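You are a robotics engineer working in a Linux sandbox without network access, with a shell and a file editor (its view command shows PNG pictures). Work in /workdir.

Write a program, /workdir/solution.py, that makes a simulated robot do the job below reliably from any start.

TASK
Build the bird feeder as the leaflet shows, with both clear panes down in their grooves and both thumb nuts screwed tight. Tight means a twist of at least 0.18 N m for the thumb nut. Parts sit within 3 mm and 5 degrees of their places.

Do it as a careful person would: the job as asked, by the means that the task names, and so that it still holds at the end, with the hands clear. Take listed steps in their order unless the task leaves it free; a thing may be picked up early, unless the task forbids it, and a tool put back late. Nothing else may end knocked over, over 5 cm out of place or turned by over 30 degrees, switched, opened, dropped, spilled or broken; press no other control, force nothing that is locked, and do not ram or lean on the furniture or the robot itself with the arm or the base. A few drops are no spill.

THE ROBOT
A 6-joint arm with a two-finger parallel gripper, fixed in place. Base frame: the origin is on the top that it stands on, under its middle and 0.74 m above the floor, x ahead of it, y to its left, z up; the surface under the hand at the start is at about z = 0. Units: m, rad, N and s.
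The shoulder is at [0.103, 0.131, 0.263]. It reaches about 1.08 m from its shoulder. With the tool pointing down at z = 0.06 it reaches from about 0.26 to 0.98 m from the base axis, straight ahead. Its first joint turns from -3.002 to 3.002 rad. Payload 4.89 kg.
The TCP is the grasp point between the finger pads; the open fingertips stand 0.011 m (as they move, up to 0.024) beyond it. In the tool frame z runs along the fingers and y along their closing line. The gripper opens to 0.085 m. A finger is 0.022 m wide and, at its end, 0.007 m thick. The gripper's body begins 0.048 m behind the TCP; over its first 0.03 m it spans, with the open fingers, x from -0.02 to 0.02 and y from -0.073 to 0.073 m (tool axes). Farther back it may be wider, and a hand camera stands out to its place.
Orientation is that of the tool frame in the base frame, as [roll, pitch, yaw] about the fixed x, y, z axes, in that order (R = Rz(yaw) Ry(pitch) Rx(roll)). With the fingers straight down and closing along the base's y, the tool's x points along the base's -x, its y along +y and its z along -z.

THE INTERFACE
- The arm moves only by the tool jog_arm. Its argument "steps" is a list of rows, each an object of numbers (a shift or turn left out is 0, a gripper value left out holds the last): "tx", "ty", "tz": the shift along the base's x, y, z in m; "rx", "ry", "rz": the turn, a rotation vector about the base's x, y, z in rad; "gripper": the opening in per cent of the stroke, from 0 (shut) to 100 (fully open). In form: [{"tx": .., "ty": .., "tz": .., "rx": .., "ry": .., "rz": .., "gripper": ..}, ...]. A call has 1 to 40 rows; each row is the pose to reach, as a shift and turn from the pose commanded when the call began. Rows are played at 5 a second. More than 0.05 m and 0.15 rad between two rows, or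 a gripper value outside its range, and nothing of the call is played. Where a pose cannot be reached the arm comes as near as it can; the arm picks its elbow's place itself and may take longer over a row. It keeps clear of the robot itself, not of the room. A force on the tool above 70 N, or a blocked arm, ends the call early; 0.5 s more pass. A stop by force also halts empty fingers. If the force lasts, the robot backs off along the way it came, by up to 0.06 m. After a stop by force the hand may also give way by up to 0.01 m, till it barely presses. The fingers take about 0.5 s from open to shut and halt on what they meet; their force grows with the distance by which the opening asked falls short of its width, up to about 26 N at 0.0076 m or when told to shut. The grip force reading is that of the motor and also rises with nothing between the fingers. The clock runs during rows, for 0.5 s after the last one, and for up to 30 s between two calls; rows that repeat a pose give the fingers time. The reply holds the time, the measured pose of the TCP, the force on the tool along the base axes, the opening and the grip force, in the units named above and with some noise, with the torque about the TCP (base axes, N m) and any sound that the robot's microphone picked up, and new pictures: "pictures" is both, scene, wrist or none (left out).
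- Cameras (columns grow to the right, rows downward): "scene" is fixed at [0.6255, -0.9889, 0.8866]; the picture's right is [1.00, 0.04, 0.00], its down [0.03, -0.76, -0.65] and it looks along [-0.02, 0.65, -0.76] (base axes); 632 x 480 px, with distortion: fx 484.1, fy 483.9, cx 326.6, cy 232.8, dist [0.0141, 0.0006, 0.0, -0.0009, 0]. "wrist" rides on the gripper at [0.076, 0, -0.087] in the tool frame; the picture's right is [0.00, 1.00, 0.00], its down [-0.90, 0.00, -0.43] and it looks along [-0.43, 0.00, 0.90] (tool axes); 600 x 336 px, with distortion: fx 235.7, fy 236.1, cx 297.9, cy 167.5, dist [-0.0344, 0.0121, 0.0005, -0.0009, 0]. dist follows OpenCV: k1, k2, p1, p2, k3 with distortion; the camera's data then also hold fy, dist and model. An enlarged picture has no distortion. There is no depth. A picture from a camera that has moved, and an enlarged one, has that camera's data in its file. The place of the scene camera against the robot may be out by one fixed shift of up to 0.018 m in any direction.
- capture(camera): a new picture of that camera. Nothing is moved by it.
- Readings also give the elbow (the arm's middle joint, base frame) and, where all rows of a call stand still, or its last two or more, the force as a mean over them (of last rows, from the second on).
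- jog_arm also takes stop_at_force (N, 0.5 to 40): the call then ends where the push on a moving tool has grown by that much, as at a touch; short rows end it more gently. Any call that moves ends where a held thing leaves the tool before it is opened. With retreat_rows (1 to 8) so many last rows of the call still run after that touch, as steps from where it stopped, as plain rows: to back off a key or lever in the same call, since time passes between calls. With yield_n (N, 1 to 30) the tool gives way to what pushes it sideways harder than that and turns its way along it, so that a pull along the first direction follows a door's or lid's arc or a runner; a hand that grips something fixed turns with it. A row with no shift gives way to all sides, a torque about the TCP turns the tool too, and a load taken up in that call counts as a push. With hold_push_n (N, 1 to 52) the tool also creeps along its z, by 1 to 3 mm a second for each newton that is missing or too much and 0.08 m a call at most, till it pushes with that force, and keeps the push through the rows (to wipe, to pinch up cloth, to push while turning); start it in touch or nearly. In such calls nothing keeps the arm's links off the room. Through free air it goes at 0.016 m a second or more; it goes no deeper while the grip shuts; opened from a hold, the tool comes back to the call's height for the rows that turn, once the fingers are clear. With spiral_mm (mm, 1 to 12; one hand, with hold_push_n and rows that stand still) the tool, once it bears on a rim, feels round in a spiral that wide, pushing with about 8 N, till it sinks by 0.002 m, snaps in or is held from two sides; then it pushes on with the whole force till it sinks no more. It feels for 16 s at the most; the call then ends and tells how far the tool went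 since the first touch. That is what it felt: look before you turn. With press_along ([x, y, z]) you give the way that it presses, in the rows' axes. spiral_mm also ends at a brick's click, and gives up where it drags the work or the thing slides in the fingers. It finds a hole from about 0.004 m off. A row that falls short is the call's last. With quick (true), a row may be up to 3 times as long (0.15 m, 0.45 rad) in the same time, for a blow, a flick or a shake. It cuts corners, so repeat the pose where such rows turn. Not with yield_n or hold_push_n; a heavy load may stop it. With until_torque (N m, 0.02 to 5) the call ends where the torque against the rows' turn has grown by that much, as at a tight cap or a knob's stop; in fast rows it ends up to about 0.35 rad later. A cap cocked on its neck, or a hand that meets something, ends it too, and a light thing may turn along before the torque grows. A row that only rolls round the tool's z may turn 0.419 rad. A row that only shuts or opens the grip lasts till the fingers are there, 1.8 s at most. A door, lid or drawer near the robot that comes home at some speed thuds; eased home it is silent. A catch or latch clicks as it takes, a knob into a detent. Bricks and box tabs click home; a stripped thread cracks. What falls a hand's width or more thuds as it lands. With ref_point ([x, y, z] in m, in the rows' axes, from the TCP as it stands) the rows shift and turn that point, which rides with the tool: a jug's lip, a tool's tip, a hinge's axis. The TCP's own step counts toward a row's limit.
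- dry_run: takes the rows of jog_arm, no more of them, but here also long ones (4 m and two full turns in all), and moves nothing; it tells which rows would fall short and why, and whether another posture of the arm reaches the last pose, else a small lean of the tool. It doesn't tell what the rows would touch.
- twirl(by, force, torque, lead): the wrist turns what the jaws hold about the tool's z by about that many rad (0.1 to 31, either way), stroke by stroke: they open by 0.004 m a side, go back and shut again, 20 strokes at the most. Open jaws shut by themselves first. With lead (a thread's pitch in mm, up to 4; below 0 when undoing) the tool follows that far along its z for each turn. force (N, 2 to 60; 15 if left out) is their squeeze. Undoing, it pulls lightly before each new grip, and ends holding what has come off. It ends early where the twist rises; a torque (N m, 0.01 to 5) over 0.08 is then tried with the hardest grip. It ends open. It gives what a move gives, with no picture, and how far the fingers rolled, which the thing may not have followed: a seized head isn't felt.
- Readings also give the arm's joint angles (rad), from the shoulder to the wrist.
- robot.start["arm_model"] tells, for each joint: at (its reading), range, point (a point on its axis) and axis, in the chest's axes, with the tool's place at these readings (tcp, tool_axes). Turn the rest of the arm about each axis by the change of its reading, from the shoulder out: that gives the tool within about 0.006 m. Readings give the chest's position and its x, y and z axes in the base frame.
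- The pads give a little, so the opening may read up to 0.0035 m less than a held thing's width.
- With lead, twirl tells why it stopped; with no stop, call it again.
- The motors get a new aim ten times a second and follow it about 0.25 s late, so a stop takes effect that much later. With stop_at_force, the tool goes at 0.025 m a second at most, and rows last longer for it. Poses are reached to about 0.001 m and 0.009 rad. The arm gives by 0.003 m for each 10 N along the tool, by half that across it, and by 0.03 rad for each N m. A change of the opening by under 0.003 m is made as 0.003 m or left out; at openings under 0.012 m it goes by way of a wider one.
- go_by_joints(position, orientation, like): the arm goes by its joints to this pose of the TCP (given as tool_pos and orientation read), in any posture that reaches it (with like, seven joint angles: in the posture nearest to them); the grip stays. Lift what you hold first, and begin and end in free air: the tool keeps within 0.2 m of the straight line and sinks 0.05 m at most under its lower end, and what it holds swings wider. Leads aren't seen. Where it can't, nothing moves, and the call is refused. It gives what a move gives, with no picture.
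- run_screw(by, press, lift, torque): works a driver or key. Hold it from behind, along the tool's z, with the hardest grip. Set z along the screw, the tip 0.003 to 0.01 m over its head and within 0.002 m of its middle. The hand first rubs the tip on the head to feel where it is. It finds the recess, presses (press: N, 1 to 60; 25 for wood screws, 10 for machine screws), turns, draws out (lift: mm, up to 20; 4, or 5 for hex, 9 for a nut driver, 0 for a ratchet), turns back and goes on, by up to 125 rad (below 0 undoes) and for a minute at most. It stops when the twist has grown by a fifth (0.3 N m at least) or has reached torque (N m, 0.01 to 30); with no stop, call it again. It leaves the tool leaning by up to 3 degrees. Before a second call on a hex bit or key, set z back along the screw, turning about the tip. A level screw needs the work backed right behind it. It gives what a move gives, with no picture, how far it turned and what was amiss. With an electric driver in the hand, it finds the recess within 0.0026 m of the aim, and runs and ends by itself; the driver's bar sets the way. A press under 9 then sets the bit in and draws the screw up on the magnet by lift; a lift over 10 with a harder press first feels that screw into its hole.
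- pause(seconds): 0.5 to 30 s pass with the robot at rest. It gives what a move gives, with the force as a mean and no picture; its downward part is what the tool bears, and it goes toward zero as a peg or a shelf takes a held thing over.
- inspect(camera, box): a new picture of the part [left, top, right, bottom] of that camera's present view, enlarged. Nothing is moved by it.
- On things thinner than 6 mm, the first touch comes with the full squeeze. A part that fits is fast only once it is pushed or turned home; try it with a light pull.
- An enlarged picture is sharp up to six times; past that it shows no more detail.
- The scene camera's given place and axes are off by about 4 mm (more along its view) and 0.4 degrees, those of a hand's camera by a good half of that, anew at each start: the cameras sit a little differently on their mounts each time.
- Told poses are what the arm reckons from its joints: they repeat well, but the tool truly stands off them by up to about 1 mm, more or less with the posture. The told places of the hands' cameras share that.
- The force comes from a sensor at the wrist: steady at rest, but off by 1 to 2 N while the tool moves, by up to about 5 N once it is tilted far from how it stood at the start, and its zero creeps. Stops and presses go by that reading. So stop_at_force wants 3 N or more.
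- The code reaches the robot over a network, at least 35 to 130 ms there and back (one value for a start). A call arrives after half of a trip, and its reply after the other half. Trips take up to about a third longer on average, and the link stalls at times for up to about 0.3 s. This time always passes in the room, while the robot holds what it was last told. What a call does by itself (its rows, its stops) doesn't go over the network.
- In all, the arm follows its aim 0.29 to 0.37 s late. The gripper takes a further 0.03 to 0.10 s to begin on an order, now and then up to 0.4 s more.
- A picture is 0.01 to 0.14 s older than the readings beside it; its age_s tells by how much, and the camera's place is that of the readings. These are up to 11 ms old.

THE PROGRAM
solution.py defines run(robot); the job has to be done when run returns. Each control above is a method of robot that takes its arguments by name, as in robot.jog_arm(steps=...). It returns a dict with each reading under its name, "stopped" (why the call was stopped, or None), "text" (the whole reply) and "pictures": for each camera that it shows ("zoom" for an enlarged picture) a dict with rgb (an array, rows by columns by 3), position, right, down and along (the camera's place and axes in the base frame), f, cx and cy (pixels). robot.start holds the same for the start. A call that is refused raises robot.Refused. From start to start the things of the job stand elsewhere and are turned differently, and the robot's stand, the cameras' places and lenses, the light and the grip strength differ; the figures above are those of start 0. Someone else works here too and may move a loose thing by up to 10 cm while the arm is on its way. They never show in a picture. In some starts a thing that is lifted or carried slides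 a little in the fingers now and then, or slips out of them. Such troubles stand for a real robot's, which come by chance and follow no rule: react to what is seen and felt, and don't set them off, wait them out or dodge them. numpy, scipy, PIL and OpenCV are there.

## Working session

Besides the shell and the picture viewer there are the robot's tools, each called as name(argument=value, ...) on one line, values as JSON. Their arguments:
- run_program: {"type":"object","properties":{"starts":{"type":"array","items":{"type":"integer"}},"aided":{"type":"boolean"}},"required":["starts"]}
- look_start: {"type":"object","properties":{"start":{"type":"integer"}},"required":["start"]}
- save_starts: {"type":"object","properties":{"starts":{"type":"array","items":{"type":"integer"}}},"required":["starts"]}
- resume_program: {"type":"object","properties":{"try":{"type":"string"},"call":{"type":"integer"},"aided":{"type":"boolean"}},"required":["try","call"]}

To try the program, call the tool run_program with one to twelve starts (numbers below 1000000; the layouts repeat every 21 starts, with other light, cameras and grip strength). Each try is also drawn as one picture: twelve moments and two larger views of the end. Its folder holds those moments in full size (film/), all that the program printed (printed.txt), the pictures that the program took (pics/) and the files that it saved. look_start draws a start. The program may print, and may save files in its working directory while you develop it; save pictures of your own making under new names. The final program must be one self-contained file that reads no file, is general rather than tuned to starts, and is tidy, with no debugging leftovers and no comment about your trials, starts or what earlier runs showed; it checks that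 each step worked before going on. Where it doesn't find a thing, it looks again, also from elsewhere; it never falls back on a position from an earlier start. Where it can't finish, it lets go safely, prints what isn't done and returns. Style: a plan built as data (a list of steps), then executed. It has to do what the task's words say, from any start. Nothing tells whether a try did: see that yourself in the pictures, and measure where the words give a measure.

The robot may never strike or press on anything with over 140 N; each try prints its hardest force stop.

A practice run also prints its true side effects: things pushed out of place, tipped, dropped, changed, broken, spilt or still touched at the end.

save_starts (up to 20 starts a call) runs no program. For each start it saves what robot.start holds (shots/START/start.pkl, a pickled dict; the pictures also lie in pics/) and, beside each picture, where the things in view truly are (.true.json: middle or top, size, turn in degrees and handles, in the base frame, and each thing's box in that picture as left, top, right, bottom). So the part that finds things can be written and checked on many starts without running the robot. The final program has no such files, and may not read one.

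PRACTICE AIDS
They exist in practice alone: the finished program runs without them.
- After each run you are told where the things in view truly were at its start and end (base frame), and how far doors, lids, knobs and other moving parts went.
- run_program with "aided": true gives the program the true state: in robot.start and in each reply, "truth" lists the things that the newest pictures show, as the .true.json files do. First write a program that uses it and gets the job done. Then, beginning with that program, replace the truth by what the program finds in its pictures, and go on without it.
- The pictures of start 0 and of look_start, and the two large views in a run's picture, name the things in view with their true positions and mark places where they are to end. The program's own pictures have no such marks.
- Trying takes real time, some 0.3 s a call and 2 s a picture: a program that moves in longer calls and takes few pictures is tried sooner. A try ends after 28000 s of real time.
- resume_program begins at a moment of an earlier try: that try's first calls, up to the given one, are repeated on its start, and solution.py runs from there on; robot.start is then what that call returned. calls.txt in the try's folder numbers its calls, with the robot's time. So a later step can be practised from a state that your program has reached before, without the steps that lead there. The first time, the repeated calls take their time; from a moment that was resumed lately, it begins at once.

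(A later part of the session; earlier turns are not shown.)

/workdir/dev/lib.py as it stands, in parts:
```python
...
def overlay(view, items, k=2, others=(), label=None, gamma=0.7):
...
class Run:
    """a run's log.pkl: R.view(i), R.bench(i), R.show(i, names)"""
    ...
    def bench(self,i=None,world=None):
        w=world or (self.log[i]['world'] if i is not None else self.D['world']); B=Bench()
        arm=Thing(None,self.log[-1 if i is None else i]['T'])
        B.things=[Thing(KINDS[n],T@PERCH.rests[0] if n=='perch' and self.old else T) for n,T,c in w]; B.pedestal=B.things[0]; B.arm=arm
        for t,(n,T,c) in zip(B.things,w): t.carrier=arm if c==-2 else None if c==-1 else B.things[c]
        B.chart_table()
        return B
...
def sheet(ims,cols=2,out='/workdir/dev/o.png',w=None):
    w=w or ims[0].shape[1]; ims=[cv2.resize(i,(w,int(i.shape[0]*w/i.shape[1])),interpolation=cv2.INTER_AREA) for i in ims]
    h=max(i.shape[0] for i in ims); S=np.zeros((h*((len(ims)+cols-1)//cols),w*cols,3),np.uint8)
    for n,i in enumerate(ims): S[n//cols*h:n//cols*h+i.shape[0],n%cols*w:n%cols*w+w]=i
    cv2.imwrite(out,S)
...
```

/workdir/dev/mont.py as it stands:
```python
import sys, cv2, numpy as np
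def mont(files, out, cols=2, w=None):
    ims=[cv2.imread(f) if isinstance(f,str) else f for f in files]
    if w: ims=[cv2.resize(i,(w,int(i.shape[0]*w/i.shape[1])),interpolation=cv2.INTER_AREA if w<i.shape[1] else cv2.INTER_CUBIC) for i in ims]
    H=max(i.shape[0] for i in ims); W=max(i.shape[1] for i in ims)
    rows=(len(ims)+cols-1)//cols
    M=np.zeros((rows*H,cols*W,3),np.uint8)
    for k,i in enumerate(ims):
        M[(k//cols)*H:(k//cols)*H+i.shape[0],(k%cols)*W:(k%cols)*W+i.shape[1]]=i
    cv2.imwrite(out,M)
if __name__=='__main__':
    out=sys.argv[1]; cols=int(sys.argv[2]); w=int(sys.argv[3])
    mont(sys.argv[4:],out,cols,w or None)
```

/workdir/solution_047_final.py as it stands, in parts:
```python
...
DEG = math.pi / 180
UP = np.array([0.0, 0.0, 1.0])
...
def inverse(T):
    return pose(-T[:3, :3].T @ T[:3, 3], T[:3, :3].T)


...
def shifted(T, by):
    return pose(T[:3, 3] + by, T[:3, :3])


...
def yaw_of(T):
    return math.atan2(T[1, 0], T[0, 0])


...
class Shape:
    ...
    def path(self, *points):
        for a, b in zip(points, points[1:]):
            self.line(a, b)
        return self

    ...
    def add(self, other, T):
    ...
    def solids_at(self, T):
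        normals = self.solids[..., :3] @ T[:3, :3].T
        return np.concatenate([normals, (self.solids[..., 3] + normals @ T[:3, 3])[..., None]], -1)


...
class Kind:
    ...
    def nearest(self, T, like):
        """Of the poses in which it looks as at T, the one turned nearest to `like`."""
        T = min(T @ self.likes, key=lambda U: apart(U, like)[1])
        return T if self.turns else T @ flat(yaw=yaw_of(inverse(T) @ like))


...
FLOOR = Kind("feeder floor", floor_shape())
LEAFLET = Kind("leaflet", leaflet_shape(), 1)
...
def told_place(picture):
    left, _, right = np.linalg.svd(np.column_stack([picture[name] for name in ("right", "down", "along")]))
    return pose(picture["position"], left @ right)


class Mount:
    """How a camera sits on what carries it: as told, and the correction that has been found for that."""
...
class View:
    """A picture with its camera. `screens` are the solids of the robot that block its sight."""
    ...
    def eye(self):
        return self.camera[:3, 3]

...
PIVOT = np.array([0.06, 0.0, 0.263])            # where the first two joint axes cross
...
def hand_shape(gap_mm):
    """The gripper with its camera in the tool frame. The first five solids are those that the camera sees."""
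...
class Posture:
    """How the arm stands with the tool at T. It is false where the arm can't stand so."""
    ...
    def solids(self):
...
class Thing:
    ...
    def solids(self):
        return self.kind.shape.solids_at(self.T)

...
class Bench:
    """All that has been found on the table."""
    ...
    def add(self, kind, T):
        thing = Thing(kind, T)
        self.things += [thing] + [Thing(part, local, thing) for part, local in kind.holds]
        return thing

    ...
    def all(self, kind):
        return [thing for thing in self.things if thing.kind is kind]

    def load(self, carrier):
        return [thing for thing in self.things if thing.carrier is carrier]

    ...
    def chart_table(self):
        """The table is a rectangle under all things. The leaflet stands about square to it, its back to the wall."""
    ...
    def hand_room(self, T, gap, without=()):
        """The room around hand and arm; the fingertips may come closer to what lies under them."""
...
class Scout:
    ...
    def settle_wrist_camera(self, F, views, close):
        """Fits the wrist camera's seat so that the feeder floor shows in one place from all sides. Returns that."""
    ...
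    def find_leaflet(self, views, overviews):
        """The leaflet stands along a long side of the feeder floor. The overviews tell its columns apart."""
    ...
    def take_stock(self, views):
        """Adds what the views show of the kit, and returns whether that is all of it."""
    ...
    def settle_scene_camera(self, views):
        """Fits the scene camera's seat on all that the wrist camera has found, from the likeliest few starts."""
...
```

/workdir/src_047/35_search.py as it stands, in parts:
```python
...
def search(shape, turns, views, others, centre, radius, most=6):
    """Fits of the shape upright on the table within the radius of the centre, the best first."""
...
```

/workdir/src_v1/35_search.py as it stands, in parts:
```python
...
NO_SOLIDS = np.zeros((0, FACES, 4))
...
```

```bash
cd /workdir; cat src/50_bench.py src/65_grips.py
```

```text
# ---------------------------------------------------------------- what stands where

@dataclass(eq=False)
class Thing:
    kind: Kind
    local: np.ndarray           # its pose on its carrier
    carrier: "Thing" = None     # the holder or the feeder floor that it moves with; None on the table
    past: tuple = ()            # its latest poses from which no grip led straight to its place

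    @property
    def T(self):
        return self.carrier.T @ self.local if self.carrier else self.local

    @property
    def place(self):
        return apply(self.T, self.kind.shape.middle)

    @property
    def skin(self):
        return apply(self.T, self.kind.shape.skin)

    @property
    def solids(self):
        return self.kind.shape.solids_at(self.T)

    def shares_place(self, T):
        """Whether another of its kind at T would take up much of the same room."""
        return np.mean(distances(apply(T, self.kind.shape.skin), self.solids) < 2.5 * MM) > 0.4

    def put(self, T, carrier=None):
        self.local, self.carrier = inverse(carrier.T) @ T if carrier else T, carrier


def turns_of(kind, T):
    """The kind's like turns; those of a round part at T start where its y is level."""
    return kind.likes if kind.turns else flat(yaw=math.atan2(T[2, 1], T[2, 0])) @ kind.likes


def filled(kind):
    """The shape of a kind together with what it holds."""
    shape = Shape((kind.holds[0][0] if kind.holds else kind).shape.colour).add(kind.shape, np.eye(4))
    for part, T in kind.holds:
        shape.add(part.shape, T)
    return shape


class Bench:
    """All that has been found on the table."""

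    def __init__(self):
        self.pedestal = Thing(PEDESTAL, np.eye(4))
        self.things = [self.pedestal]
        self.lost = []          # parts that are not where they were last seen
        self.table = None       # outward normal and offset of each side of the stretch that is known to be table
        self.walls = []         # those of its sides along which a wall may stand

    def add(self, kind, T):
        thing = Thing(kind, T)
        self.things += [thing] + [Thing(part, local, thing) for part, local in kind.holds]
        return thing

    def lose(self, part):
        part.put(part.T)
        part.past = ()
        self.things = self.but([part])
        self.lost += [part] * (part not in self.lost)

    def regain(self, part, T):
        """Puts a lost part back: in a holder's free place, squarely on the table, or just as it was seen."""
        kind, middle = part.kind, pose(apply(T, part.kind.shape.middle))
        nests = [holder for holder, U in self.vacancies(part)
                 if math.dist(apply(holder.T @ U, kind.shape.middle), middle[:3, 3]) < 8 * MM]
        could_lean = self.room(apply(T, kind.shape.skin)) < 4 * MM
        most_tilt, most_rise = (max(5 * DEG, 3 * MM / kind.shape.radius), 2 * MM) if could_lean else (26 * DEG, 5 * MM)
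        for rest, like in product(kind.rests, turns_of(kind, T)):
            up = (T @ like)[:3, :3] @ rest[2, :3]
            tilt = math.acos(min(max(up[2], -1), 1))
            U = middle @ pose(turn=rot(unit(np.cross(up, UP)) * tilt)) @ inverse(middle) @ T @ like
            if tilt < most_tilt and abs(U[2, 3] - rest[2, 3]) < most_rise:
                T = at_height(U, rest[2, 3])
                break
        part.put(T, next(iter(nests), None))
        self.lost.remove(part)
        self.things.append(part)

    def all(self, kind):
        return [thing for thing in self.things if thing.kind is kind]

    def load(self, carrier):
        return [thing for thing in self.things if thing.carrier is carrier]

    def but(self, without):
        return [thing for thing in self.things if thing not in without]

    def solids(self, without=()):
        return np.concatenate([thing.solids for thing in self.but(without)])

    def group(self, thing):
        """A thing on the table together with what it carries, and their joint shape."""
        things = [thing] + self.load(thing)
        shape = Shape((things[-1] if thing.kind.holds else thing).kind.shape.colour)
        for member in things:
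            shape.add(member.kind.shape, inverse(thing.T) @ member.T)
        if shape.colour == "glass":
            shape.colour = thing.kind.shape.colour
        return things, shape

    def vacancies(self, part):
        """The holders and their places for such a part that no other part takes up."""
        return [(holder, T) for holder in self.things for kind, T in holder.kind.holds if kind is part.kind
                and all(math.dist(apply(holder.T @ T, kind.shape.middle)[:2], other.place[:2]) > 15 * MM
                        for other in self.load(holder) if other is not part)]

    def chart_table(self):
        """The table is a rectangle under all things. The leaflet stands about square to it, its back to the wall."""
        yaws = [yaw_of(leaflet.T) + (side + doubt) * DEG
                for leaflet in self.all(LEAFLET) for side in (90, 180, 270, 0) for doubt in (-9, 0, 9)]
        normals = np.array([heading(yaw) for yaw in yaws or np.arange(36) * 10 * DEG])
        points = np.vstack([thing.skin for thing in self.things[1:]])
        self.table = np.column_stack([normals, np.max(points @ normals.T, 0)])
        self.walls = self.table[:3] + [0, 0, 0, 20 * MM] if yaws else []

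    def inland(self, points):
        """How far the points are within the stretch that is known to be table."""
        return np.min(self.table[:, 3] - points @ self.table[:, :3].T, -1)

    def vacant(self, shape, T, without=()):
        """Whether the shape at T keeps off the places of the things on the table, and isn't behind the leaflet."""
        if any(apply(inverse(leaflet.T), T[:3, 3])[1] > 0.15 for leaflet in self.all(LEAFLET)):
            return False
        own = shape.footprint(T)
        others = [t.kind.shape.footprint(t.T) for t in self.things[1:] if not t.carrier and t not in without]
        return all(cv2.intersectConvexConvex(own, other)[0] < 0.2 * min(map(cv2.contourArea, (own, other)))
                   for other in others)

    def room(self, points, radii=0.0, without=(), far=0.03):
        """How far balls around the points keep from the walls and from everything on the table, up to `far`."""
        radii = np.broadcast_to(radii, len(points))
        far = min([far] + [wall[3] - np.max(points @ wall[:3] + radii) for wall in self.walls])
        low, high = points.min(0) - radii.max(), points.max(0) + radii.max()
        for thing in self.but(without):
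            shape, T = thing.kind.shape, thing.T
            middle = apply(T, shape.middle)
            if math.dist(middle, np.clip(middle, low, high)) < shape.radius + far:
                local = (points - T[:3, 3]) @ T[:3, :3]
                outside = np.maximum(shape.bounds[0] - local, local - shape.bounds[1]).max(1)
                near = outside - radii < far
                if near.any():
                    gaps = np.maximum(distances(local[near], shape.solids), outside[near])
                    far = min(far, np.min(gaps - radii[near]))
        return far

    def hand_room(self, T, gap, without=()):
        """The room around hand and arm; the fingertips may come closer to what lies under them."""
        stance = Posture(T)
        if not stance:
            return -1.0
        skin = hand_shape(round(gap / MM)).skin
        points = apply(T, skin) + np.outer(skin[:, 2] > 5 * MM, UP) * 5 * MM
        room = self.room(points, 0.0, without, min(points[:, 2].min(), 0.03))
        if room <= 0:
            return room
        centres, radii = stance.balls()
        return self.room(centres, radii, (self.pedestal, *without), min(room, np.min(centres[:, 2] - radii)))


# ---------------------------------------------------------------- grips

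@dataclass(eq=False)
class Grip:
    tool: np.ndarray        # the tool in the part's frame
    pinch: Pinch
    cost: float = 0.0

    @property
    def width(self):
        return self.pinch.width * MM

    @property
    def graze(self):
        """The least room for the fingertips; under a thin part they may touch."""
        return min(0.8, self.pinch.depth - 2.1) * MM


@cache
def grips(kind):
    """The hand at every angle about each of the kind's pinches, with the middle or a corner of the pads on it."""
    found = []
    for rank, pinch in enumerate(kind.pinches):
        shallow = min(pinch.depth, 3)
        bites = [(0, pinch.depth, 0), (0, (pinch.depth + shallow) / 2, 0.8)][:1 + (pinch.depth > 5)]
        bites += [(k * (11 - shallow * 5 / 3), shallow, 1.6) for k in (1, -1)]
        for axis in np.outer((1, -1) if kind.turns else (1,), unit(pinch.axis)):
            down = unit(np.cross(axis, (1, 0, 0)))
            axes = np.column_stack([np.cross(axis, down), axis, down])
            for angle in np.arange(48) * 7.5 * DEG:
                H = pose(np.multiply(pinch.point, MM), rot(axis * angle) @ axes)
                found += [Grip(H @ pose((-x * MM, 0, depth * MM - tip_of(pinch.width * MM))), pinch,
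                               cost + (rank > 0) * 1.5 + rank * 0.2) for x, depth, cost in bites]
    return found


@dataclass
class Berth:
    """Where a part is to be set down."""
    carrier: Thing          # None for the table
    seats: list             # poses on the carrier, any of which will do
    travel: float = 0.0     # how far it sinks into what guides it

    @property
    def T(self):
        return self.carrier.T if self.carrier else np.eye(4)


@dataclass
class Stance:
    """The hand at a part."""
    cost: float
    index: int              # which of the part's like poses the grip is laid out in
    opening: float
    way: np.ndarray         # the direction from which the hand comes


@dataclass
class Transfer:
    """How a part is taken and set down."""
    grip: Grip
    turn: np.ndarray        # turns the part's frame into the one that the grip is laid out in
    pick: Stance
    berth: Berth
    seat: np.ndarray
    put: Stance

    @property
    def cost(self):
        return self.grip.cost + self.pick.cost + self.put.cost

    def take(self, part):
        return part.T @ self.turn @ self.grip.tool

    @property
    def hover(self):
        return shifted(self.berth.T @ self.seat @ self.grip.tool, UP * (self.berth.travel + HOVER))


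def efforts(grip, frames, kind):
    """How awkwardly the hand would lean with the part at each of the frames; endless where it can't."""
    up = frames[:, 2] @ grip.tool
    tilt, cant = np.arccos(np.clip(-up[:, 2], -1, 1)), np.arcsin(np.minimum(abs(up[:, 1]), 1))
    lowest = np.min(up[:, :3] @ fingertips(grip.width).T, 1) + up[:, 3]
    fine = (tilt < 72 * DEG) & (cant < (65 if kind.turns else 25) * DEG) & (lowest > grip.graze)
    return np.where(fine, tilt / (20 * DEG) + cant / (8 * DEG), np.inf)


def stance(bench, kind, grip, frames, without=(), slanting=False):
    """The best way for the hand to stand at a part that is at one of the frames, or None."""
    tools, effort, best = frames @ grip.tool, efforts(grip, frames, kind), None
    postures = {i: Posture(tools[i]) for i in np.flatnonzero(effort < np.inf)}
    for least, i in sorted((effort[i] + posture.strain(), i) for i, posture in postures.items() if posture)[:30]:
        if best and least > best.cost - 0.3:
            break
        T = tools[i]
        if bench.room(apply(T, fingertips(grip.width)), 0.0, without) < grip.graze:
            continue
        for narrow, play in enumerate((16 * MM, 9 * MM)):
            gap = min(grip.width + play, STROKE)
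            near = bench.hand_room(T, gap, without)
            for slant, way in enumerate([UP] + [-T[:3, 2]] * slanting):
                room = near
                for back in (0.015, 0.035, 0.06):
                    room = room > 2 * MM and min(room, bench.hand_room(shifted(T, way * back), gap, without))
                cost = least + 0.8 * max(6 - room / MM, 0) + narrow + slant
                if room > 2 * MM and (not best or cost < best.cost):
                    best = Stance(cost, i, gap, way)
                if room > 6 * MM:
                    break
            if room > 6 * MM:
                break
    return best


def transfers(bench, part, berth):
    """Ways to bring a part to the berth, the easiest first."""
    kind, ready = part.kind, []
    turns = turns_of(kind, part.T)
    seats = np.concatenate([seat @ turns_of(kind, seat) for seat in berth.seats])
    here, there = part.T @ turns, berth.T @ seats
    bounds = [(grip.cost + efforts(grip, here, kind).min(), grip) for grip in grips(kind)]
    bounds = [(bound + efforts(grip, there, kind).min(), grip) for bound, grip in bounds if bound < np.inf]
    for bound, grip in sorted((pair for pair in bounds if pair[0] < np.inf), key=lambda pair: pair[0]):
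        ready.sort(key=lambda transfer: transfer.cost)
        while ready and ready[0].cost < bound + 1:
            yield ready.pop(0)
        pick = stance(bench, kind, grip, here, slanting=not part.carrier)
        put = pick and stance(bench, kind, grip, there, (part,))
        if put:
            ready.append(Transfer(grip, turns[pick.index], pick, berth, seats[put.index], put))
    yield from sorted(ready, key=lambda transfer: transfer.cost)


def clearings(bench, part, most=3):
    """Free places on the table that are handy for the arm."""
    relief = Relief(bench.but([part]))
    places = square(relief.HALF * relief.CELL - 1e-9, relief.CELL)
    room = np.minimum(ndimage.distance_transform_edt(relief.heights == 0) * relief.CELL, bench.inland(places) + 15 * MM)
    worth = np.minimum(room, 0.1) - 0.15 * abs(np.linalg.norm((places - PIVOT)[..., :2], axis=-1) - 0.55)
    worth -= 0.04 * np.linalg.norm(places - part.place, axis=-1) + (room < 0.8 * part.kind.shape.radius + 12 * MM)
    for _ in range(most):
        best = np.unravel_index(worth.argmax(), worth.shape)
        if worth[best] > -0.5:
            yield places[best]
        worth -= np.linalg.norm(places - places[best], axis=-1) < 0.08


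def stages(bench, part):
    """Berths where a part can be set down to be taken anew, those nearest to its usual lie first."""
    kind, places = part.kind, list(clearings(bench, part))

    def new(T):
        return all(math.dist(apply(T, kind.shape.middle)[:2], apply(U, kind.shape.middle)[:2]) > 0.03
                   or apart(kind.nearest(T, U), U)[1] > 50 * DEG for U in (part.T, *part.past))

    for rank, rest in enumerate(kind.rests):
        if rank < kind.propped:
            yield from (Berth(holder, [T @ rest], 20 * MM) for holder, T in bench.vacancies(part)
                        if new(holder.T @ T @ rest))
            continue
        for place in places:
            yaws = np.arange(12 if kind.turns or abs(rest[2, 2]) < 0.9 else 1) * 30 * DEG
            seats = [flat(*place, yaw) @ rest for yaw in yaws]
            seats = [T for T in seats if new(T) and bench.room(apply(T, kind.shape.skin), 0.0, (part,)) > 8 * MM]
            if seats:
                yield Berth(None, seats)
```

```bash
cd /workdir; sed -n 1,140p dev/lib.py; cat dev/mk.py
```

```text
import sys, pickle, glob, json, time, os
sys.path.insert(0,'/workdir/dev')
from mont import mont

for _f in sorted(glob.glob('/workdir/src/*.py')):
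    exec(compile(open(_f).read(),_f,'exec'))
np.set_printoptions(precision=2,suppress=True,linewidth=170)
def overlay(view, items, k=2, others=(), label=None, gamma=0.7):
    im=cv2.resize(view.rgb[:,:,::-1],None,fx=k,fy=k,interpolation=cv2.INTER_CUBIC)
    im=(255*(im/255.)**gamma).astype(np.uint8)
    for shape,T in items:
        P,_=outline(shape.edges,T,view.eye); s=view.sees(P,np.concatenate([shape.solids_at(T),np.reshape(others,(-1,FACES,4))]))
        for u,v in view.project(P[s])[0]:
            cv2.circle(im,(int(((u+.5)*k-.5)*8),int(((v+.5)*k-.5)*8)),8 if k>1.2 else 4,(255,255,0),-1,cv2.LINE_AA,3)
    if label: cv2.putText(im,label,(5,18),0,0.55,(0,255,255),1)
    return im
def shapefit(build, par, T, views, freedom, mount=None, reaches=(3,3,2,2,1.5,1,1,.8,.6,.6), others=(), sig=2.0, fixed=()):
    par=dict(par); names=[n for n in par if n not in fixed]
    for reach in reaches:
        reach*=MM; S=build(**par); Ss=[build(**{**par,n:par[n]+1e-5}) for n in names]; rows=[]
        for v in views:
            P,D=outline(S.edges,T,v.eye); s=v.sees(P,np.concatenate([S.solids_at(T),np.reshape(others,(-1,FACES,4))]))
            if not s.any(): continue
            o,w,m,sc=v.edge_offsets(P[s],D[s],reach)
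            mv=[sg*p@F[:3,:3] for sg,F in ((1,T),(-1,v.camera)) for p in (m,np.cross(P[s]-F[:3,3],m))]
            sh=[np.sum((outline(x.edges,T,v.eye)[0][s]-P[s])*m,1)/1e-5 if len(x.edges)==len(P) else 0*o for x in Ss]
            rows.append(np.column_stack([o,w,0.08*MM+0.4/sc,*mv,*sh]))
        R=np.vstack(rows); sp=np.maximum(np.concatenate([freedom,[3*MM]*3+[.3*DEG]*3 if mount else np.zeros(6),[sig]*len(names)]),1e-9)
        o,w,nz,J=R[:,0],R[:,1],R[:,2],R[:,3:]*sp; c=np.zeros(len(sp))
        for _ in range(5):
            t=w/(1+((o-J@c)/(nz+reach/4))**2)**2/(3*nz)**2
            c=np.linalg.solve(J.T*t@J+np.eye(len(sp)),J.T@(t*o))
        res=o-J@c; c*=sp; T=twisted(T,c[:6])
        if mount: mount.twist=mount.twist+c[6:12]
        for n,d in zip(names,c[12:]): par[n]+=d
    inl=(abs(res)<2.5*nz)&(w>.08)
    print({k:round(float(v),2) for k,v in par.items()},'pos',T[:3,3]*1000,'yaw %.2f'%(yaw_of(T)/DEG),'tilt %.2f match %.3f rms %.3f'%(tilt_of(T)/DEG,inl.mean(),res[inl].std()*1000))
    return par,T
def mounts_of(log):
    w=[l for l in log if l['cam']=='wrist'][0]; c=[l for l in log if l['cam']=='scene'][0]
    return {'wrist':Mount(inverse(w['T'])@told_place(w['pic'])),'scene':Mount(told_place(c['pic']))}
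def view_of(l, mounts):
    sc=hand_shape(round(l['gap']*1000)).solids_at(l['T'])
    return View(l['pic'],mounts['wrist'],l['T'],sc[:5]) if l['cam']=='wrist' else View(l['pic'],mounts['scene'],np.eye(4),np.concatenate([sc,Posture(l['T']).solids()]))
def views_of(log, tags, mounts, zoom=None):
    return [view_of(l,mounts) for l in log if l['tag'].startswith(tags) and (zoom is None or l['zoom']==zoom)]
def true_floor(D):
    t=D['truth'][0] if isinstance(D['truth'],list) else D['truth']['things'][0]
    return flat(*t['centre'][:2],0,t['yaw']*DEG)
def load_world(s):
    W=pickle.load(open(f'/workdir/dev/world{s}.pkl','rb')); B=Bench()
    K={k.name:k for k in (FLOOR,LEAFLET,ROOF,STAND,PEG_BLOCK,PERCH_RACK,DISH,ROLL,WEDGE,NUT,WASHER)}
    for n,T in W['things']:
        if n in K: B.add(K[n],T)
    return B
KINDS = {k.name: k for k in list(globals().values()) if isinstance(k, Kind)}
class Run:
    """a run's log.pkl: R.view(i), R.bench(i), R.show(i, names)"""
    def __init__(self, name):
        self.D=pickle.load(open(f'/workdir/runs/{name}/log.pkl','rb')); self.log=self.D['log']; self.old=name<'018'
        self.mounts={k:Mount(t) for k,(t,w) in self.D['mounts'].items()}
        for k,(t,w) in self.D['mounts'].items(): self.mounts[k].twist=w
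    def view(self,i):
        l=self.log[i]
        if 'rgb' not in l['pic']: l['pic']['rgb']=cv2.imdecode(l['pic']['png'],1)
        return view_of(l,self.mounts)
    def bench(self,i=None,world=None):
        w=world or (self.log[i]['world'] if i is not None else self.D['world']); B=Bench()
        arm=Thing(None,self.log[-1 if i is None else i]['T'])
        B.things=[Thing(KINDS[n],T@PERCH.rests[0] if n=='perch' and self.old else T) for n,T,c in w]; B.pedestal=B.things[0]; B.arm=arm
        for t,(n,T,c) in zip(B.things,w): t.carrier=arm if c==-2 else None if c==-1 else B.things[c]
        B.chart_table()
        return B
    def show(self,i,names=None,k=1,at=None):
        B=self.bench(i if at is None else at)
        B.arm.local=self.log[i]['T']
        return overlay(self.view(i),[(t.kind.shape,t.T) for t in B.things[1:] if names is None or t.kind.name in names],k,B.solids(),'%d %s #%d'%(i,self.log[i]['tag'],self.log[i]['call']))
def sheet(ims,cols=2,out='/workdir/dev/o.png',w=None):
    w=w or ims[0].shape[1]; ims=[cv2.resize(i,(w,int(i.shape[0]*w/i.shape[1])),interpolation=cv2.INTER_AREA) for i in ims]
    h=max(i.shape[0] for i in ims); S=np.zeros((h*((len(ims)+cols-1)//cols),w*cols,3),np.uint8)
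    for n,i in enumerate(ims): S[n//cols*h:n//cols*h+i.shape[0],n%cols*w:n%cols*w+w]=i
    cv2.imwrite(out,S)
def find(R,tag,name=None,zoom=None,cam=None):
    out=[]
    for i,l in enumerate(R.log):
        held=[n for n,T,c in l['world'] if c==-2]
        if l['tag']==tag and (name is None or name in held) and zoom in (None,l['zoom']) and cam in (None,l['cam']): out.append(i)
    return out
def at_call(R,call): return [i for i,l in enumerate(R.log) if l['call']==call][0]
exec(open('/workdir/dev/top.py').read())
"""mk.py [upto=N] [resume=RUN:s5|c123] [drops=step:share,...] [exp=file] [final=1] -> builds solution.py"""
import sys, glob, pickle, base64, re
o=dict(a.split('=') for a in sys.argv[1:]); res=''
src=''.join(open(f).read() for f in sorted(glob.glob('/workdir/src/*.py')))
if 'final' in o: open('/workdir/solution.py','w').write(src); sys.exit()
if 'resume' in o:
    d,i=o['resume'].split(':'); st=pickle.load(open('/workdir/runs/'+d+'/log.pkl','rb'))['states'][i]
    res=base64.b64encode(pickle.dumps(st)).decode(); print('resume at call',st['call'])
names='survey look_round take_stock settle_scene_camera do advance choose sight find_part find_holder make_out pick measure insert let_go free_hand twirl tighten check audit review drag stand_up shows_from_all_sides'.split()
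tr=[n for n in names if re.search(r'def %s\(self'%n,src)]
open('/workdir/solution.py','w').write(src+f"\nUPTO={o.get('upto',99)}\nRESUME={res!r}\nTRACED={tr}\nDROPS={{{o.get('drops','')}}}\n"+open('/workdir/exp/dev_tail.py').read()+(open(o['exp']).read() if 'exp' in o else ''))
```

```bash
cd /workdir; cat dev/top.py | head -40; cat > dev/t60.py <<'E'
exec(open('/workdir/dev/lib.py').read())
R=Run('048_start113')
print(list(R.D['states'].keys())[-12:])
i=[i for i,l in enumerate(R.log) if l['call']>=321][0]
for j in range(i,i+5): print(j,R.log[j]['tag'],R.log[j]['call'],R.log[j]['cam'])
B=R.bench(i+3); l=R.log[i+3]; T=l['T']
P=Posture(T); print(T, P.spare,P.bend,P.roll,P.swing,P.rise,bool(P), math.hypot(*(P.wrist-PIVOT)[:2]),P.wrist)
for dz in (0,.01,.02,.04,.08,.12,.2):
    U=shifted(T,UP*dz); P=Posture(U); print(dz,P.spare,bool(P),B.hand_room(U,.015))
E
python3 dev/t60.py
```

```text
def top(B,extra=(),size=900,centre=None,span=1.5,hands=()):
    c=np.array(centre if centre is not None else B.all(FLOOR)[0].place[:2]); im=np.full((size,size,3),255,np.uint8)
    px=lambda P:np.rint(np.column_stack([(P[:,0]-c[0])/span+.5,.5-(P[:,1]-c[1])/span])*size).astype(np.int32)
    if B.table is not None:
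        G=square(1.3,.01).reshape(-1,3); cv2.polylines(im,[cv2.convexHull(px(G[B.inland(G)>0]))],True,(200,200,200))
    for t in list(B.things)+list(extra):
        cv2.polylines(im,[cv2.convexHull(px(t.skin))],True,(0,0,255) if t in extra else (0,0,0)); cv2.putText(im,t.kind.name[-6:],tuple(map(int,px(t.place[None])[0])),0,.35,(255,0,0))
    for T in hands: cv2.polylines(im,[cv2.convexHull(px(apply(T,hand_shape(50).skin)))],True,(0,160,0))
    cv2.circle(im,tuple(map(int,px(PIVOT[None])[0])),4,(0,0,255),-1)
    return im
def state(R,key):
    S=R.D['states'][key]; B=Bench(); th=[Thing(KINDS[n],T) for n,T,c in S['world']]; arm=Thing(None,S['aim'])
    for t,(n,T,c) in zip(th,S['world']): t.carrier=arm if c==-2 else None if c==-1 else th[c]
    n=len(th)-S['lost']; B.things,B.lost,B.pedestal=th[:n],th[n:],th[0]; B.chart_table()
    if 'walls' in S: B.table,B.walls=S['table'],S['walls']
    return B,S
def world_bench(s):
    w=pickle.load(open('/workdir/dev/worlds.pkl','rb'))[s]; B=Bench(); th=[Thing(KINDS[n],T) for n,T,c in w]
    for t,(n,T,c) in zip(th,w): t.carrier=None if c<0 else th[c]
    B.things,B.pedestal=th,th[0]; B.chart_table(); return B
def scatter(B,thing,rng,clear=10*MM):
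    things,shape=B.group(thing); T0=thing.T
    for _ in range(200):
        T=shifted(T0,heading(rng.uniform(0,7))*rng.uniform(.05,.1))@flat(yaw=rng.uniform(-.2,.2))
        if B.room(apply(T,shape.skin),0.0,things)>clear and B.inland(T[:3,3])>-.04 and B.vacant(shape,T,things): thing.put(T); return True
    return False
['c327', 'c329', 'c332', 'c333', 'c334', 'c335', 'c336', 'c337', 'c338', 'c339', 'c340', 'end']
130 sight 322 wrist
131 sight 323 wrist
132 sight 324 scene
133 find_part 330 scene
134 find_part 331 scene
[[-0.35  0.93 -0.08  0.26]
 [ 0.9   0.36  0.25 -0.14]
 [ 0.26  0.02 -0.97  0.09]
 [ 0.    0.    0.    1.  ]] -0.0015748319102201758 2.693925081281222 -0.011014727029329447 -1.20999534610428 1.638381204253603 False 0.2934251680897798 [ 0.28 -0.2   0.32]
0 -0.0015748319102201758 False -1.0
0.01 -0.0015748319102201758 False -1.0
0.02 -0.0015748319102201758 False -1.0
0.04 0.0084304774297852 True 0.03
0.08 0.048430477429785235 True 0.03
0.12 0.08342516808977982 True 0.03
0.2 0.08342516808977982 True 0.03
```

```bash
cd /workdir/runs/047_start109; ls; ls pics | grep -v true | head -70 | tr '\n' ' '; echo; head -c 900 pics/006_wrist.json; echo; cut -c1-170 calls.txt | head -70; cat printed.txt | cut -c1-200 | head -30
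```

```text
calls.txt
film
film.png
pics
printed.txt
solution.py
000_scene.json 000_scene.png 000_wrist.json 000_wrist.png 002_scene.json 002_scene.png 006_wrist.json 006_wrist.png 007_zoom.json 007_zoom.png 010_wrist.json 010_wrist.png 014_wrist.json 014_wrist.png 017_wrist.json 017_wrist.png 018_zoom.json 018_zoom.png 022_wrist.json 022_wrist.png 025_wrist.json 025_wrist.png 026_zoom.json 026_zoom.png 030_wrist.json 030_wrist.png 031_scene.json 031_scene.png 032_zoom.json 032_zoom.png 037_wrist.json 037_wrist.png 040_wrist.json 040_wrist.png 044_wrist.json 044_wrist.png 047_wrist.json 047_wrist.png 052_wrist.json 052_wrist.png 059_wrist.json 059_wrist.png 060_zoom.json 060_zoom.png 085_wrist.json 085_wrist.png 086_zoom.json 086_zoom.png 093_wrist.json 093_wrist.png 094_zoom.json 094_zoom.png 101_wrist.json 101_wrist.png 102_zoom.json 102_zoom.png 105_wrist.json 105_wrist.png 106_zoom.json 106_zoom.png 113_wrist.json 113_wrist.png 114_zoom.json 114_zoom.png 118_wrist.json 118_wrist.png 119_zoom.json 119_zoom.png 125_wrist.json 125_wrist.png 
{"position": [0.3863, -0.3885, 0.3868], "right": [-0.6446, 0.7645, -0.0057], "down": [0.6887, 0.584, 0.4297], "along": [0.3319, 0.2732, -0.903], "f": 235.7, "cx": 297.9, "cy": 167.5, "fy": 236.1, "dist": [-0.0344, 0.0121, 0.0005, -0.0009, 0], "model": "radial", "age_s": 0.057}
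1 1.9 s jog_arm
2 1.9 s capture
3 4.6 s dry_run
4 7.3 s jog_arm
5 7.4 s capture
6 8.1 s inspect
7 8.2 s dry_run
8 10.9 s jog_arm
9 11.0 s capture
10 11.1 s dry_run
11 15.1 s jog_arm
12 15.1 s capture
13 15.2 s dry_run
14 19.4 s jog_arm
15 19.5 s capture
16 19.6 s inspect
17 19.6 s dry_run
18 23.8 s jog_arm
19 23.9 s capture
20 24.0 s dry_run
21 26.6 s jog_arm
22 26.6 s capture
23 26.7 s inspect
24 26.8 s dry_run
25 29.7 s jog_arm
26 29.8 s capture
27 32.7 s capture
28 32.8 s inspect
29 53.0 s dry_run
30 58.2 s jog_arm
31 58.2 s capture
32 58.4 s dry_run
33 61.3 s jog_arm
34 61.4 s capture
35 61.5 s dry_run
36 65.9 s jog_arm
37 66.0 s capture
38 66.1 s dry_run
39 70.3 s jog_arm
40 70.3 s capture
41 70.5 s dry_run
42 76.0 s jog_arm
43 80.6 s jog_arm
44 80.7 s capture
45 89.7 s dry_run
46 90.2 s dry_run
47 94.2 s jog_arm
48 96.6 s jog_arm
49 96.6 s capture
50 96.7 s inspect
51 97.0 s dry_run
52 99.4 s jog_arm
53 101.4 s jog_arm
54 101.5 s dry_run
55 103.3 s jog_arm
56 105.4 s jog_arm
57 105.5 s dry_run
58 108.1 s jog_arm
59 109.9 s jog_arm
60 110.0 s dry_run
61 111.8 s jog_arm
62 114.6 s jog_arm
63 114.7 s dry_run
64 117.0 s jog_arm
65 118.8 s jog_arm
66 118.8 s dry_run
67 121.0 s jog_arm
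68 123.6 s jog_arm
69 123.7 s dry_run
70 125.6 s jog_arm
Trouble with the seed wedge: the arm didn't get through: stopped in row 9: the force on the tool passed its limit at 78 N (the readings are from after the stop); the commanded pose is now the measured
Trouble with the seed wedge: the arm didn't get through: stopped in row 6: the force on the tool passed its limit at 77 N (the readings are from after the stop); the commanded pose is now the measured
Trouble with the seed wedge: the arm didn't get through: stopped in row 8: the force on the tool passed its limit at 107 N (the readings are from after the stop); the commanded pose is now the measure
Trouble with the seed wedge: the arm didn't get through: stopped in row 7: the force on the tool passed its limit at 70 N (the readings are from after the stop); the commanded pose is now the measured
Trouble with the seed wedge: the arm didn't get through: stopped in row 9: the force on the tool passed its limit at 97 N (the readings are from after the stop); the commanded pose is now the measured
Trouble with the seed wedge: the arm didn't get through: it fell short of its aim
Trouble with the seed wedge: the arm didn't get through: stopped in row 11: the force on the tool passed its limit at 79 N (the readings are from after the stop); the commanded pose is now the measure
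Trouble with the seed wedge: the arm didn't get through: stopped in row 10: the force on the tool passed its limit at 81 N (the readings are from after the stop); the commanded pose is now the measure
Trouble with the seed wedge: the arm didn't get through: stopped in row 8: the force on the tool passed its limit at 93 N (the readings are from after the stop); the commanded pose is now the measured
Trouble with the seed wedge: the arm didn't get through: stopped in row 8: the force on the tool passed its limit at 80 N (the readings are from after the stop); the commanded pose is now the measured
Trouble with the seed wedge: the arm didn't get through: stopped in row 7: the force on the tool passed its limit at 97 N (the readings are from after the stop); the commanded pose is now the measured
Trouble with the seed wedge: the arm didn't get through: stopped in row 8: the force on the tool passed its limit at 85 N (the readings are from after the stop); the commanded pose is now the measured
Trouble with the seed wedge: the arm didn't get through: stopped in row 9: the force on the tool passed its limit at 85 N (the readings are from after the stop); the commanded pose is now the measured
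Trouble with the seed wedge: the arm didn't get through: stopped in row 10: the force on the tool passed its limit at 80 N (the readings are from after the stop); the commanded pose is now the measure
Trouble with the seed wedge: the arm didn't get through: stopped in row 8: the force on the tool passed its limit at 82 N (the readings are from after the stop); the commanded pose is now the measured
Stopped: the seed wedge can't be put in its place
Not done: seed wedge, perch, perch, water dish, water dish, suet peg, suet peg, suet roll, suet roll, gable, gable, pane, pane, roof, washer, washer, thumb nut, thumb nut
```

```bash
cd /workdir; cat > dev/t61.py <<'E'
exec(open('/workdir/dev/lib.py').read())
def pic(run,name):
    d=json.load(open(f'/workdir/runs/{run}/pics/{name}.json')); d['rgb']=cv2.imread(f'/workdir/runs/{run}/pics/{name}.png')[:,:,::-1].copy(); return d
class Replay(Scout):
    def __init__(s,run,told):
        s.run=run; s.names=[os.path.basename(f)[:-4] for f in sorted(glob.glob(f'/workdir/runs/{run}/pics/*.png'))]
        s.bench=Bench(); s.tried=[]
        s.mounts={'wrist':Mount(told),'scene':Mount(told_place(pic(run,'000_scene')))}
    def toolT(s,name): return told_place(pic(s.run,name))@inverse(s.mounts['wrist'].told)
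    def view(s,name,cam,at):
        T=s.toolT(at); sc=hand_shape(85).solids_at(T); p=pic(s.run,name)
        return View(p,s.mounts['wrist'],T,sc[:5]) if cam=='wrist' else View(p,s.mounts['scene'],np.eye(4),np.concatenate([sc,Posture(T).solids()]))
if __name__=='__main__':
    R=Run('048_start109'); P=Replay('047_start109',R.mounts['wrist'].told)
    class A: pass
    P.arm=A(); P.arm.mounts=P.mounts
    W=lambda n,at=None:P.view(n,'wrist',at or n)
    views=[W(f'{n:03d}_wrist') for n in (6,10,14,17,22,25,30)]
    close=[W('007_zoom','006_wrist'),W('018_zoom','017_wrist'),W('026_zoom','025_wrist')]
    B=R.bench(); F0=B.all(FLOOR)[0].T
    F=search(FLOOR.shape,2,[views[0]],NO_SOLIDS,F0[:3,3],.15)[0].T; F=FLOOR.nearest(F,F0)
    F=P.settle_wrist_camera(F,views,close); P.bench.add(FLOOR,F); print(F[:3,3],F0[:3,3])
    ov=[P.view('000_scene','scene','000_wrist'),P.view('031_scene','scene','030_wrist'),P.view('032_zoom','scene','030_wrist')]
    P.settle_scene_camera(ov); print(P.mounts['scene'].twist*1000,R.mounts['scene'].twist*1000)
    P.find_leaflet(views,ov[:2])
    print('leaflet',[ (t.T[:3,3],yaw_of(t.T)/DEG) for t in P.bench.all(LEAFLET)],[(t.T[:3,3],yaw_of(t.T)/DEG) for t in B.all(LEAFLET)])
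    print(P.take_stock(views)); 
    for t in P.bench.things:
        if not t.carrier: print(t.kind.name,t.T[:3,3]*1000)
    more=[W(f'{n:03d}_wrist') for n in (37,40,44,47,52)]
    print(P.take_stock(views+more))
    for t in P.bench.things:
        if not t.carrier: print(t.kind.name,t.T[:3,3]*1000)
    print('048:')
    for t in R.bench([i for i,l in enumerate(R.log) if l['tag']=='sight'][0]).things:
        if not t.carrier: print(t.kind.name,t.T[:3,3]*1000)
    pickle.dump([(t.kind.name,t.T) for t in P.bench.things],open('/workdir/dev/r109.pkl','wb'))
    P.bench.chart_table()
    sheet([overlay(v,[(t.kind.shape,t.T) for t in P.bench.things[1:]],1,P.bench.solids()) for v in views+more],3,w=520)
E
python3 dev/t61.py; cat src/35_search.py
```

```text
[ 0.53 -0.29  0.  ] [ 0.53 -0.29  0.  ]
[  9.26   2.46 -14.51   0.86   2.41  -5.08] [  8.48   0.73 -15.83  -0.19   2.99  -4.69]
leaflet [(array([ 0.67, -0.17, -0.  ]), -44.53040195542)] [(array([ 0.68, -0.17, -0.  ]), -44.4138642571469)]
True
robot's stand [0. 0. 0.]
feeder floor [ 525.67 -285.43    0.  ]
leaflet [ 673.17 -170.76   -0.  ]
roof [ 832.5  -565.04    0.  ]
gable stand [343.01 -65.34   0.  ]
peg block [ 494.57 -523.86    0.  ]
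perch rack [ 393.53 -429.31    0.  ]
water dish [ 188.47 -151.85    0.  ]
water dish [ 240.85 -319.69    0.  ]
suet roll [ 629.   -692.52   -0.  ]
suet roll [ 719.04 -660.17    0.  ]
seed wedge [ 299.83 -287.61    0.  ]
thumb nut [ 711.42 -384.67   -0.  ]
thumb nut [ 583.14 -627.69   -0.  ]
washer [ 657.31 -474.63   -0.  ]
washer [ 638.14 -561.12   -0.  ]
True
robot's stand [0. 0. 0.]
feeder floor [ 525.67 -285.43    0.  ]
leaflet [ 673.17 -170.76   -0.  ]
roof [ 832.5  -565.04    0.  ]
gable stand [343.01 -65.34   0.  ]
peg block [ 494.57 -523.86    0.  ]
perch rack [ 393.53 -429.31    0.  ]
water dish [ 188.47 -151.85    0.  ]
water dish [ 240.85 -319.69    0.  ]
suet roll [ 629.   -692.52   -0.  ]
suet roll [ 719.04 -660.17    0.  ]
seed wedge [ 299.83 -287.61    0.  ]
thumb nut [ 711.42 -384.67   -0.  ]
thumb nut [ 583.14 -627.69   -0.  ]
washer [ 657.31 -474.63   -0.  ]
washer [ 638.14 -561.12   -0.  ]
048:
robot's stand [0. 0. 0.]
feeder floor [ 525.74 -285.13    0.  ]
leaflet [ 683.05 -173.55   -0.  ]
roof [ 832.26 -564.67   -0.  ]
gable stand [342.99 -65.04   0.  ]
peg block [ 494.41 -523.57    0.  ]
perch rack [ 393.45 -428.96    0.  ]
water dish [ 188.42 -151.4     0.  ]
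water dish [ 241.12 -319.48    0.  ]
suet roll [ 628.84 -692.32   -0.  ]
suet roll [ 719.1  -659.91    0.  ]
seed wedge [ 299.77 -287.3     0.  ]
thumb nut [ 711.34 -384.37   -0.  ]
thumb nut [ 583.35 -627.71   -0.  ]
washer [ 657.86 -474.21   -0.  ]
washer [ 638.81 -562.1     0.  ]


# ---------------------------------------------------------------- finding things

ON_TABLE = leeway(10, 10, 0, 0, 0, 5)
ANYHOW = leeway(5, 5, 5, 8, 8, 8)


def sure(found):
    """Whether a fit shows the thing: by edges and colour together, or by many edges alone."""
    return found.count > 70 and (found.match > 0.42 and found.score > 1.1
                                 or found.match > 0.5 + 4 / math.sqrt(found.count))


def plain(found):
    """Whether a fit leaves no need to look farther."""
    return sure(found) and found.match > 0.58


def surround(skin):
    """Points on the table just outside a thing."""
    ways = np.array([heading(a) for a in np.arange(24) * 15 * DEG])
    corners = skin[np.argmax(skin @ ways.T, 0)] * [1, 1, 0] + ways * 7 * MM
    return np.vstack([corners + (np.roll(corners, 1, 0) - corners) * k for k in (0, 0.33, 0.67)])


def likeness(shape, T, views, others, offsets=np.zeros((1, 3)), slack=2 * MM):
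    """How well the shape's edges and its colours agree with the views, at T moved by each of the offsets."""
    solids = np.concatenate([shape.solids_at(T), others])
    around = surround(apply(T, shape.skin))
    total, weights = np.zeros((2, len(offsets))), 0.0
    for view in views:
        points, along = outline(thinned(shape.edges, 160), T, view.eye)
        seen = view.sees(points, solids)
        if seen.sum() < 12:
            continue
        points, along = points[seen], along[seen]
        edges = view.edginess(view.pixels_for(slack, points.mean(0)))
        edges = edges[(view.directions(points, along), *view.cells(points + offsets[:, None]))].mean(1, dtype=float)
        colours = []
        for colour, paint in shape.paint.items():
            inside, outside = apply(T, thinned(paint, 40)), around[view.sees(around, solids)]
            inside = inside[view.sees(inside, others)]
            if len(inside) > 4 and (colour != "glass" or len(shape.paint) == 1):
                shares = [view.share(colour)[view.cells(p + offsets[:, None])].sum(1) / max(len(p), 1)
                          for p in (inside, outside)]
                colours.append(shares[0] - shares[1])
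        weight = seen.mean() * min(view.focal[0] / math.dist(points.mean(0), view.eye), 1000)
        total += weight * np.array([edges, np.mean(colours, 0) if colours else edges])
        weights += weight
    return total / max(weights, 1e-9)


def spots(shape, views, others, centre, radius, most):
    """Places near the centre where the views show the shape's colour."""
    size = np.ptp(shape.skin[:, :2], axis=0).min()
    step = float(np.clip(size / 5, 5 * MM, 15 * MM))
    grid = square(radius + size, step) + [*centre[:2], shape.paint[shape.colour][:, 2].mean()]
    points = grid.reshape(-1, 3)
    shown, looks = np.zeros(len(points)), np.zeros(len(points))
    for view in views:
        seen = view.project(points)[1]
        share = view.share(shape.colour)[view.cells(points)] * seen
        tinted = share > 0.2
        behind = view.eye + (points[tinted] - view.eye) * view.eye[2] / (view.eye[2] - points[0, 2])
        seen[tinted] = view.sees(behind, others)
        weight = seen / np.linalg.norm(points - view.eye, axis=1) ** 2
        shown, looks = shown + share * weight, looks + weight
    shown = (shown / np.maximum(looks, 1e-9)).reshape(grid.shape[:2])
    shown = ndimage.gaussian_filter(shown, size / 4 / step) - 0.7 * ndimage.gaussian_filter(shown, size / step)
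    within = np.linalg.norm(grid[..., :2] - centre[:2], axis=-1) < radius + size / 2
    peaks = np.argwhere((shown == ndimage.maximum_filter(shown, 5)) & (shown > 0.05) & within)
    return [grid[i, j] * [1, 1, 0] for i, j in sorted(peaks, key=lambda p: -shown[tuple(p)])[:most]]


def match_near(shape, yaws, views, others, place, radius):
    """The best fit of the shape, upright on the table and turned by one of the yaws, around a place."""
    around = place + square(radius + shape.radius / 2, radius + shape.radius / 2).reshape(-1, 3) + UP * 0.01
    views = sorted((view for view in views if view.sees(around, others).any()),
                   key=lambda view: math.dist(view.eye, place) + (not view.sees(around[4:5], others)[0]))[:4]
    step, pitch = max(2.5 * MM, radius / 7), yaws[1] - yaws[0] if len(yaws) > 1 else 0.0
    while True:
        offsets, trials = square(radius, step).reshape(-1, 3), []
        for yaw in yaws:
            score = likeness(shape, flat(*place, yaw), views, others, offsets, step * 0.7).sum(0)
            trials.append((score.max(), place + offsets[score.argmax()], yaw))
        _, place, yaw = max(trials, key=lambda trial: trial[0])
        if step < 4.5 * MM:
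            break
        radius, step, yaws = 3.5 * step, step / 3, np.unique(yaw + pitch * np.linspace(-1, 1, 5))
    found = fit(shape, flat(*place, yaw), views, ON_TABLE, max(1.5 * step, 4 * MM), others)
    found.colour = likeness(shape, found.T, views, others)[1, 0]
    return found


def search(shape, turns, views, others, centre, radius, most=6):
    """Fits of the shape upright on the table within the radius of the centre, the best first."""
    size = np.linalg.norm(shape.skin[:, :2], axis=1).max()
    yaws = np.arange(0, 2 * math.pi / turns, max(7 * MM / size, 5 * DEG)) if turns else [0.0]
    fits = [match_near(shape, yaws, views, others, place, max(0.55 * size, 12 * MM))
            for place in spots(shape, views, others, centre, radius, most)]
    return sorted(fits, key=lambda found: -found.score)


class Tumble:
    """Searches for a part that may lie any way on the table or on other things."""
    random = np.random.default_rng(0)

    def __init__(self, kind, views, things):
        self.kind, self.shape = kind, kind.shape
        # It lies on top of all things, or under the eaves, or on the bare table close beside something.
        self.top, self.ground = Relief(things), Relief([thing for thing in things if thing.skin[:, 2].min() < 0.06])
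        self.ground.heights = ndimage.minimum_filter(self.ground.heights, 3)
        self.views = [view.beside(things, kind.shape.colour) for view in views]

    def dropped(self, places, turns):
        """Poses with the part's middle over the places, set down on the nearest of the levels."""
        poses = np.tile(np.eye(4), (len(places), 1, 1))
        poses[:, :3, :3], poses[:, :3, 3] = turns, places - turns @ self.shape.middle
        skin = thinned(self.shape.skin, 90) @ turns.swapaxes(1, 2) + poses[:, None, :3, 3]
        rises = np.array([self.top.sunk(skin), self.ground.sunk(skin), -skin[..., 2].min(1)])
        poses[:, 2, 3] += np.choose(abs(rises).argmin(0), rises)
        return poses

    def scores(self, poses, slack):
        edges, paint = thinned(self.shape.edges, 48), thinned(self.shape.paint[self.shape.colour], 16)
        inside = paint @ poses[:, :3, :3].swapaxes(1, 2) + poses[:, None, :3, 3]
        total, looks = np.zeros(len(poses)), np.zeros(len(poses))
        for view in self.views:
            points, along = outline(edges, poses, view.eye)
            seen = view.project(inside)[1].mean(1)
            maps = view.edginess(view.pixels_for(slack, np.median(poses[:, :3, 3], 0)))
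            score = maps[(view.directions(points, along), *view.cells(points))].mean(1, dtype=float)
            total += seen ** 4 * (score + 0.4 * view.share(self.shape.colour)[view.cells(inside)].mean(1))
            looks += seen ** 4
        return total / np.maximum(looks, 2)

    def scatter(self, centre, radius, count):
        """Random poses, most of them where the views show the part's colour."""
        places = (square(radius, max(radius / 90, 4 * MM)) + centre * [1, 1, 0]).reshape(-1, 3)
        places = np.vstack([places + np.outer(level.under(places) + 8 * MM, UP) for level in (self.top, self.ground)])
        places = places[places[:, 2] < 0.2]
        seen = np.array([view.project(places)[1] for view in self.views])
        shown = np.array([view.share(self.shape.colour)[view.cells(places)] for view in self.views])
        chance = ((seen * shown).sum(0) / np.maximum(seen.sum(0), 2)) ** 3
        chance += 0.02 * np.exp(-np.sum((places - centre)[:, :2] ** 2, 1) / 0.1 ** 2)
        places = self.random.choice(places, count, p=chance / chance.sum())
        places += self.random.normal(0, self.shape.radius / 3, (count, 3))
        rests = self.random.choice(np.array(self.kind.rests)[:, :3, :3], count)
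        tilts = self.random.normal(0, 1, (count, 3)) * self.random.choice([0, 0, 0.15, 0.6], (count, 1))
        yaws = np.outer(self.random.uniform(0, 2 * math.pi, count), UP)
        return self.dropped(places, (Rotation.from_rotvec(tilts) * Rotation.from_rotvec(yaws)).as_matrix() @ rests)

    def climb(self, poses, slack, tries):
        """Each pose moved to the best of some random ones around it, the best first."""
        poses = np.repeat(poses, tries, 0)
        moved = (np.arange(len(poses)) % tries > 0)[:, None]
        shifts, turns = self.random.normal(0, slack, (2, len(poses), 3)) * moved
        turns[:, :2] *= self.random.random((len(poses), 1)) < 0.5
        turns = Rotation.from_rotvec(turns * 1.3 / self.shape.radius).as_matrix() @ poses[:, :3, :3]
        poses = self.dropped(poses[:, :3, :3] @ self.shape.middle + poses[:, :3, 3] + shifts, turns)
        scores = np.concatenate([self.scores(part, slack) for part in np.array_split(poses, len(poses) // 3000 + 1)])
        best = scores.reshape(-1, tries).argmax(1) + np.arange(0, len(poses), tries)
        return poses[best[np.argsort(-scores[best])]]

    def candidates(self, centre, radius, most=6):
        """The likeliest poses that differ from one another."""
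        slack = min(self.shape.radius / 4, 9 * MM)
        poses = self.climb(self.scatter(centre, radius, 24000), slack, 1)
        for count, share in ((600, 1), (400, 1), (300, 0.7), (200, 0.5), (120, 0.35), (80, 0.25), (60, 0.2)):
            poses = self.climb(poses[:count], max(slack * share, 1.2 * MM), 12)
        chosen = []
        for T in poses:
            gaps = (apart(self.kind.nearest(T, U), U) for U in chosen)
            if len(chosen) < most and all(distance > 5 * MM or angle > 8 * DEG for distance, angle in gaps):
                chosen.append(T)
        return chosen
```

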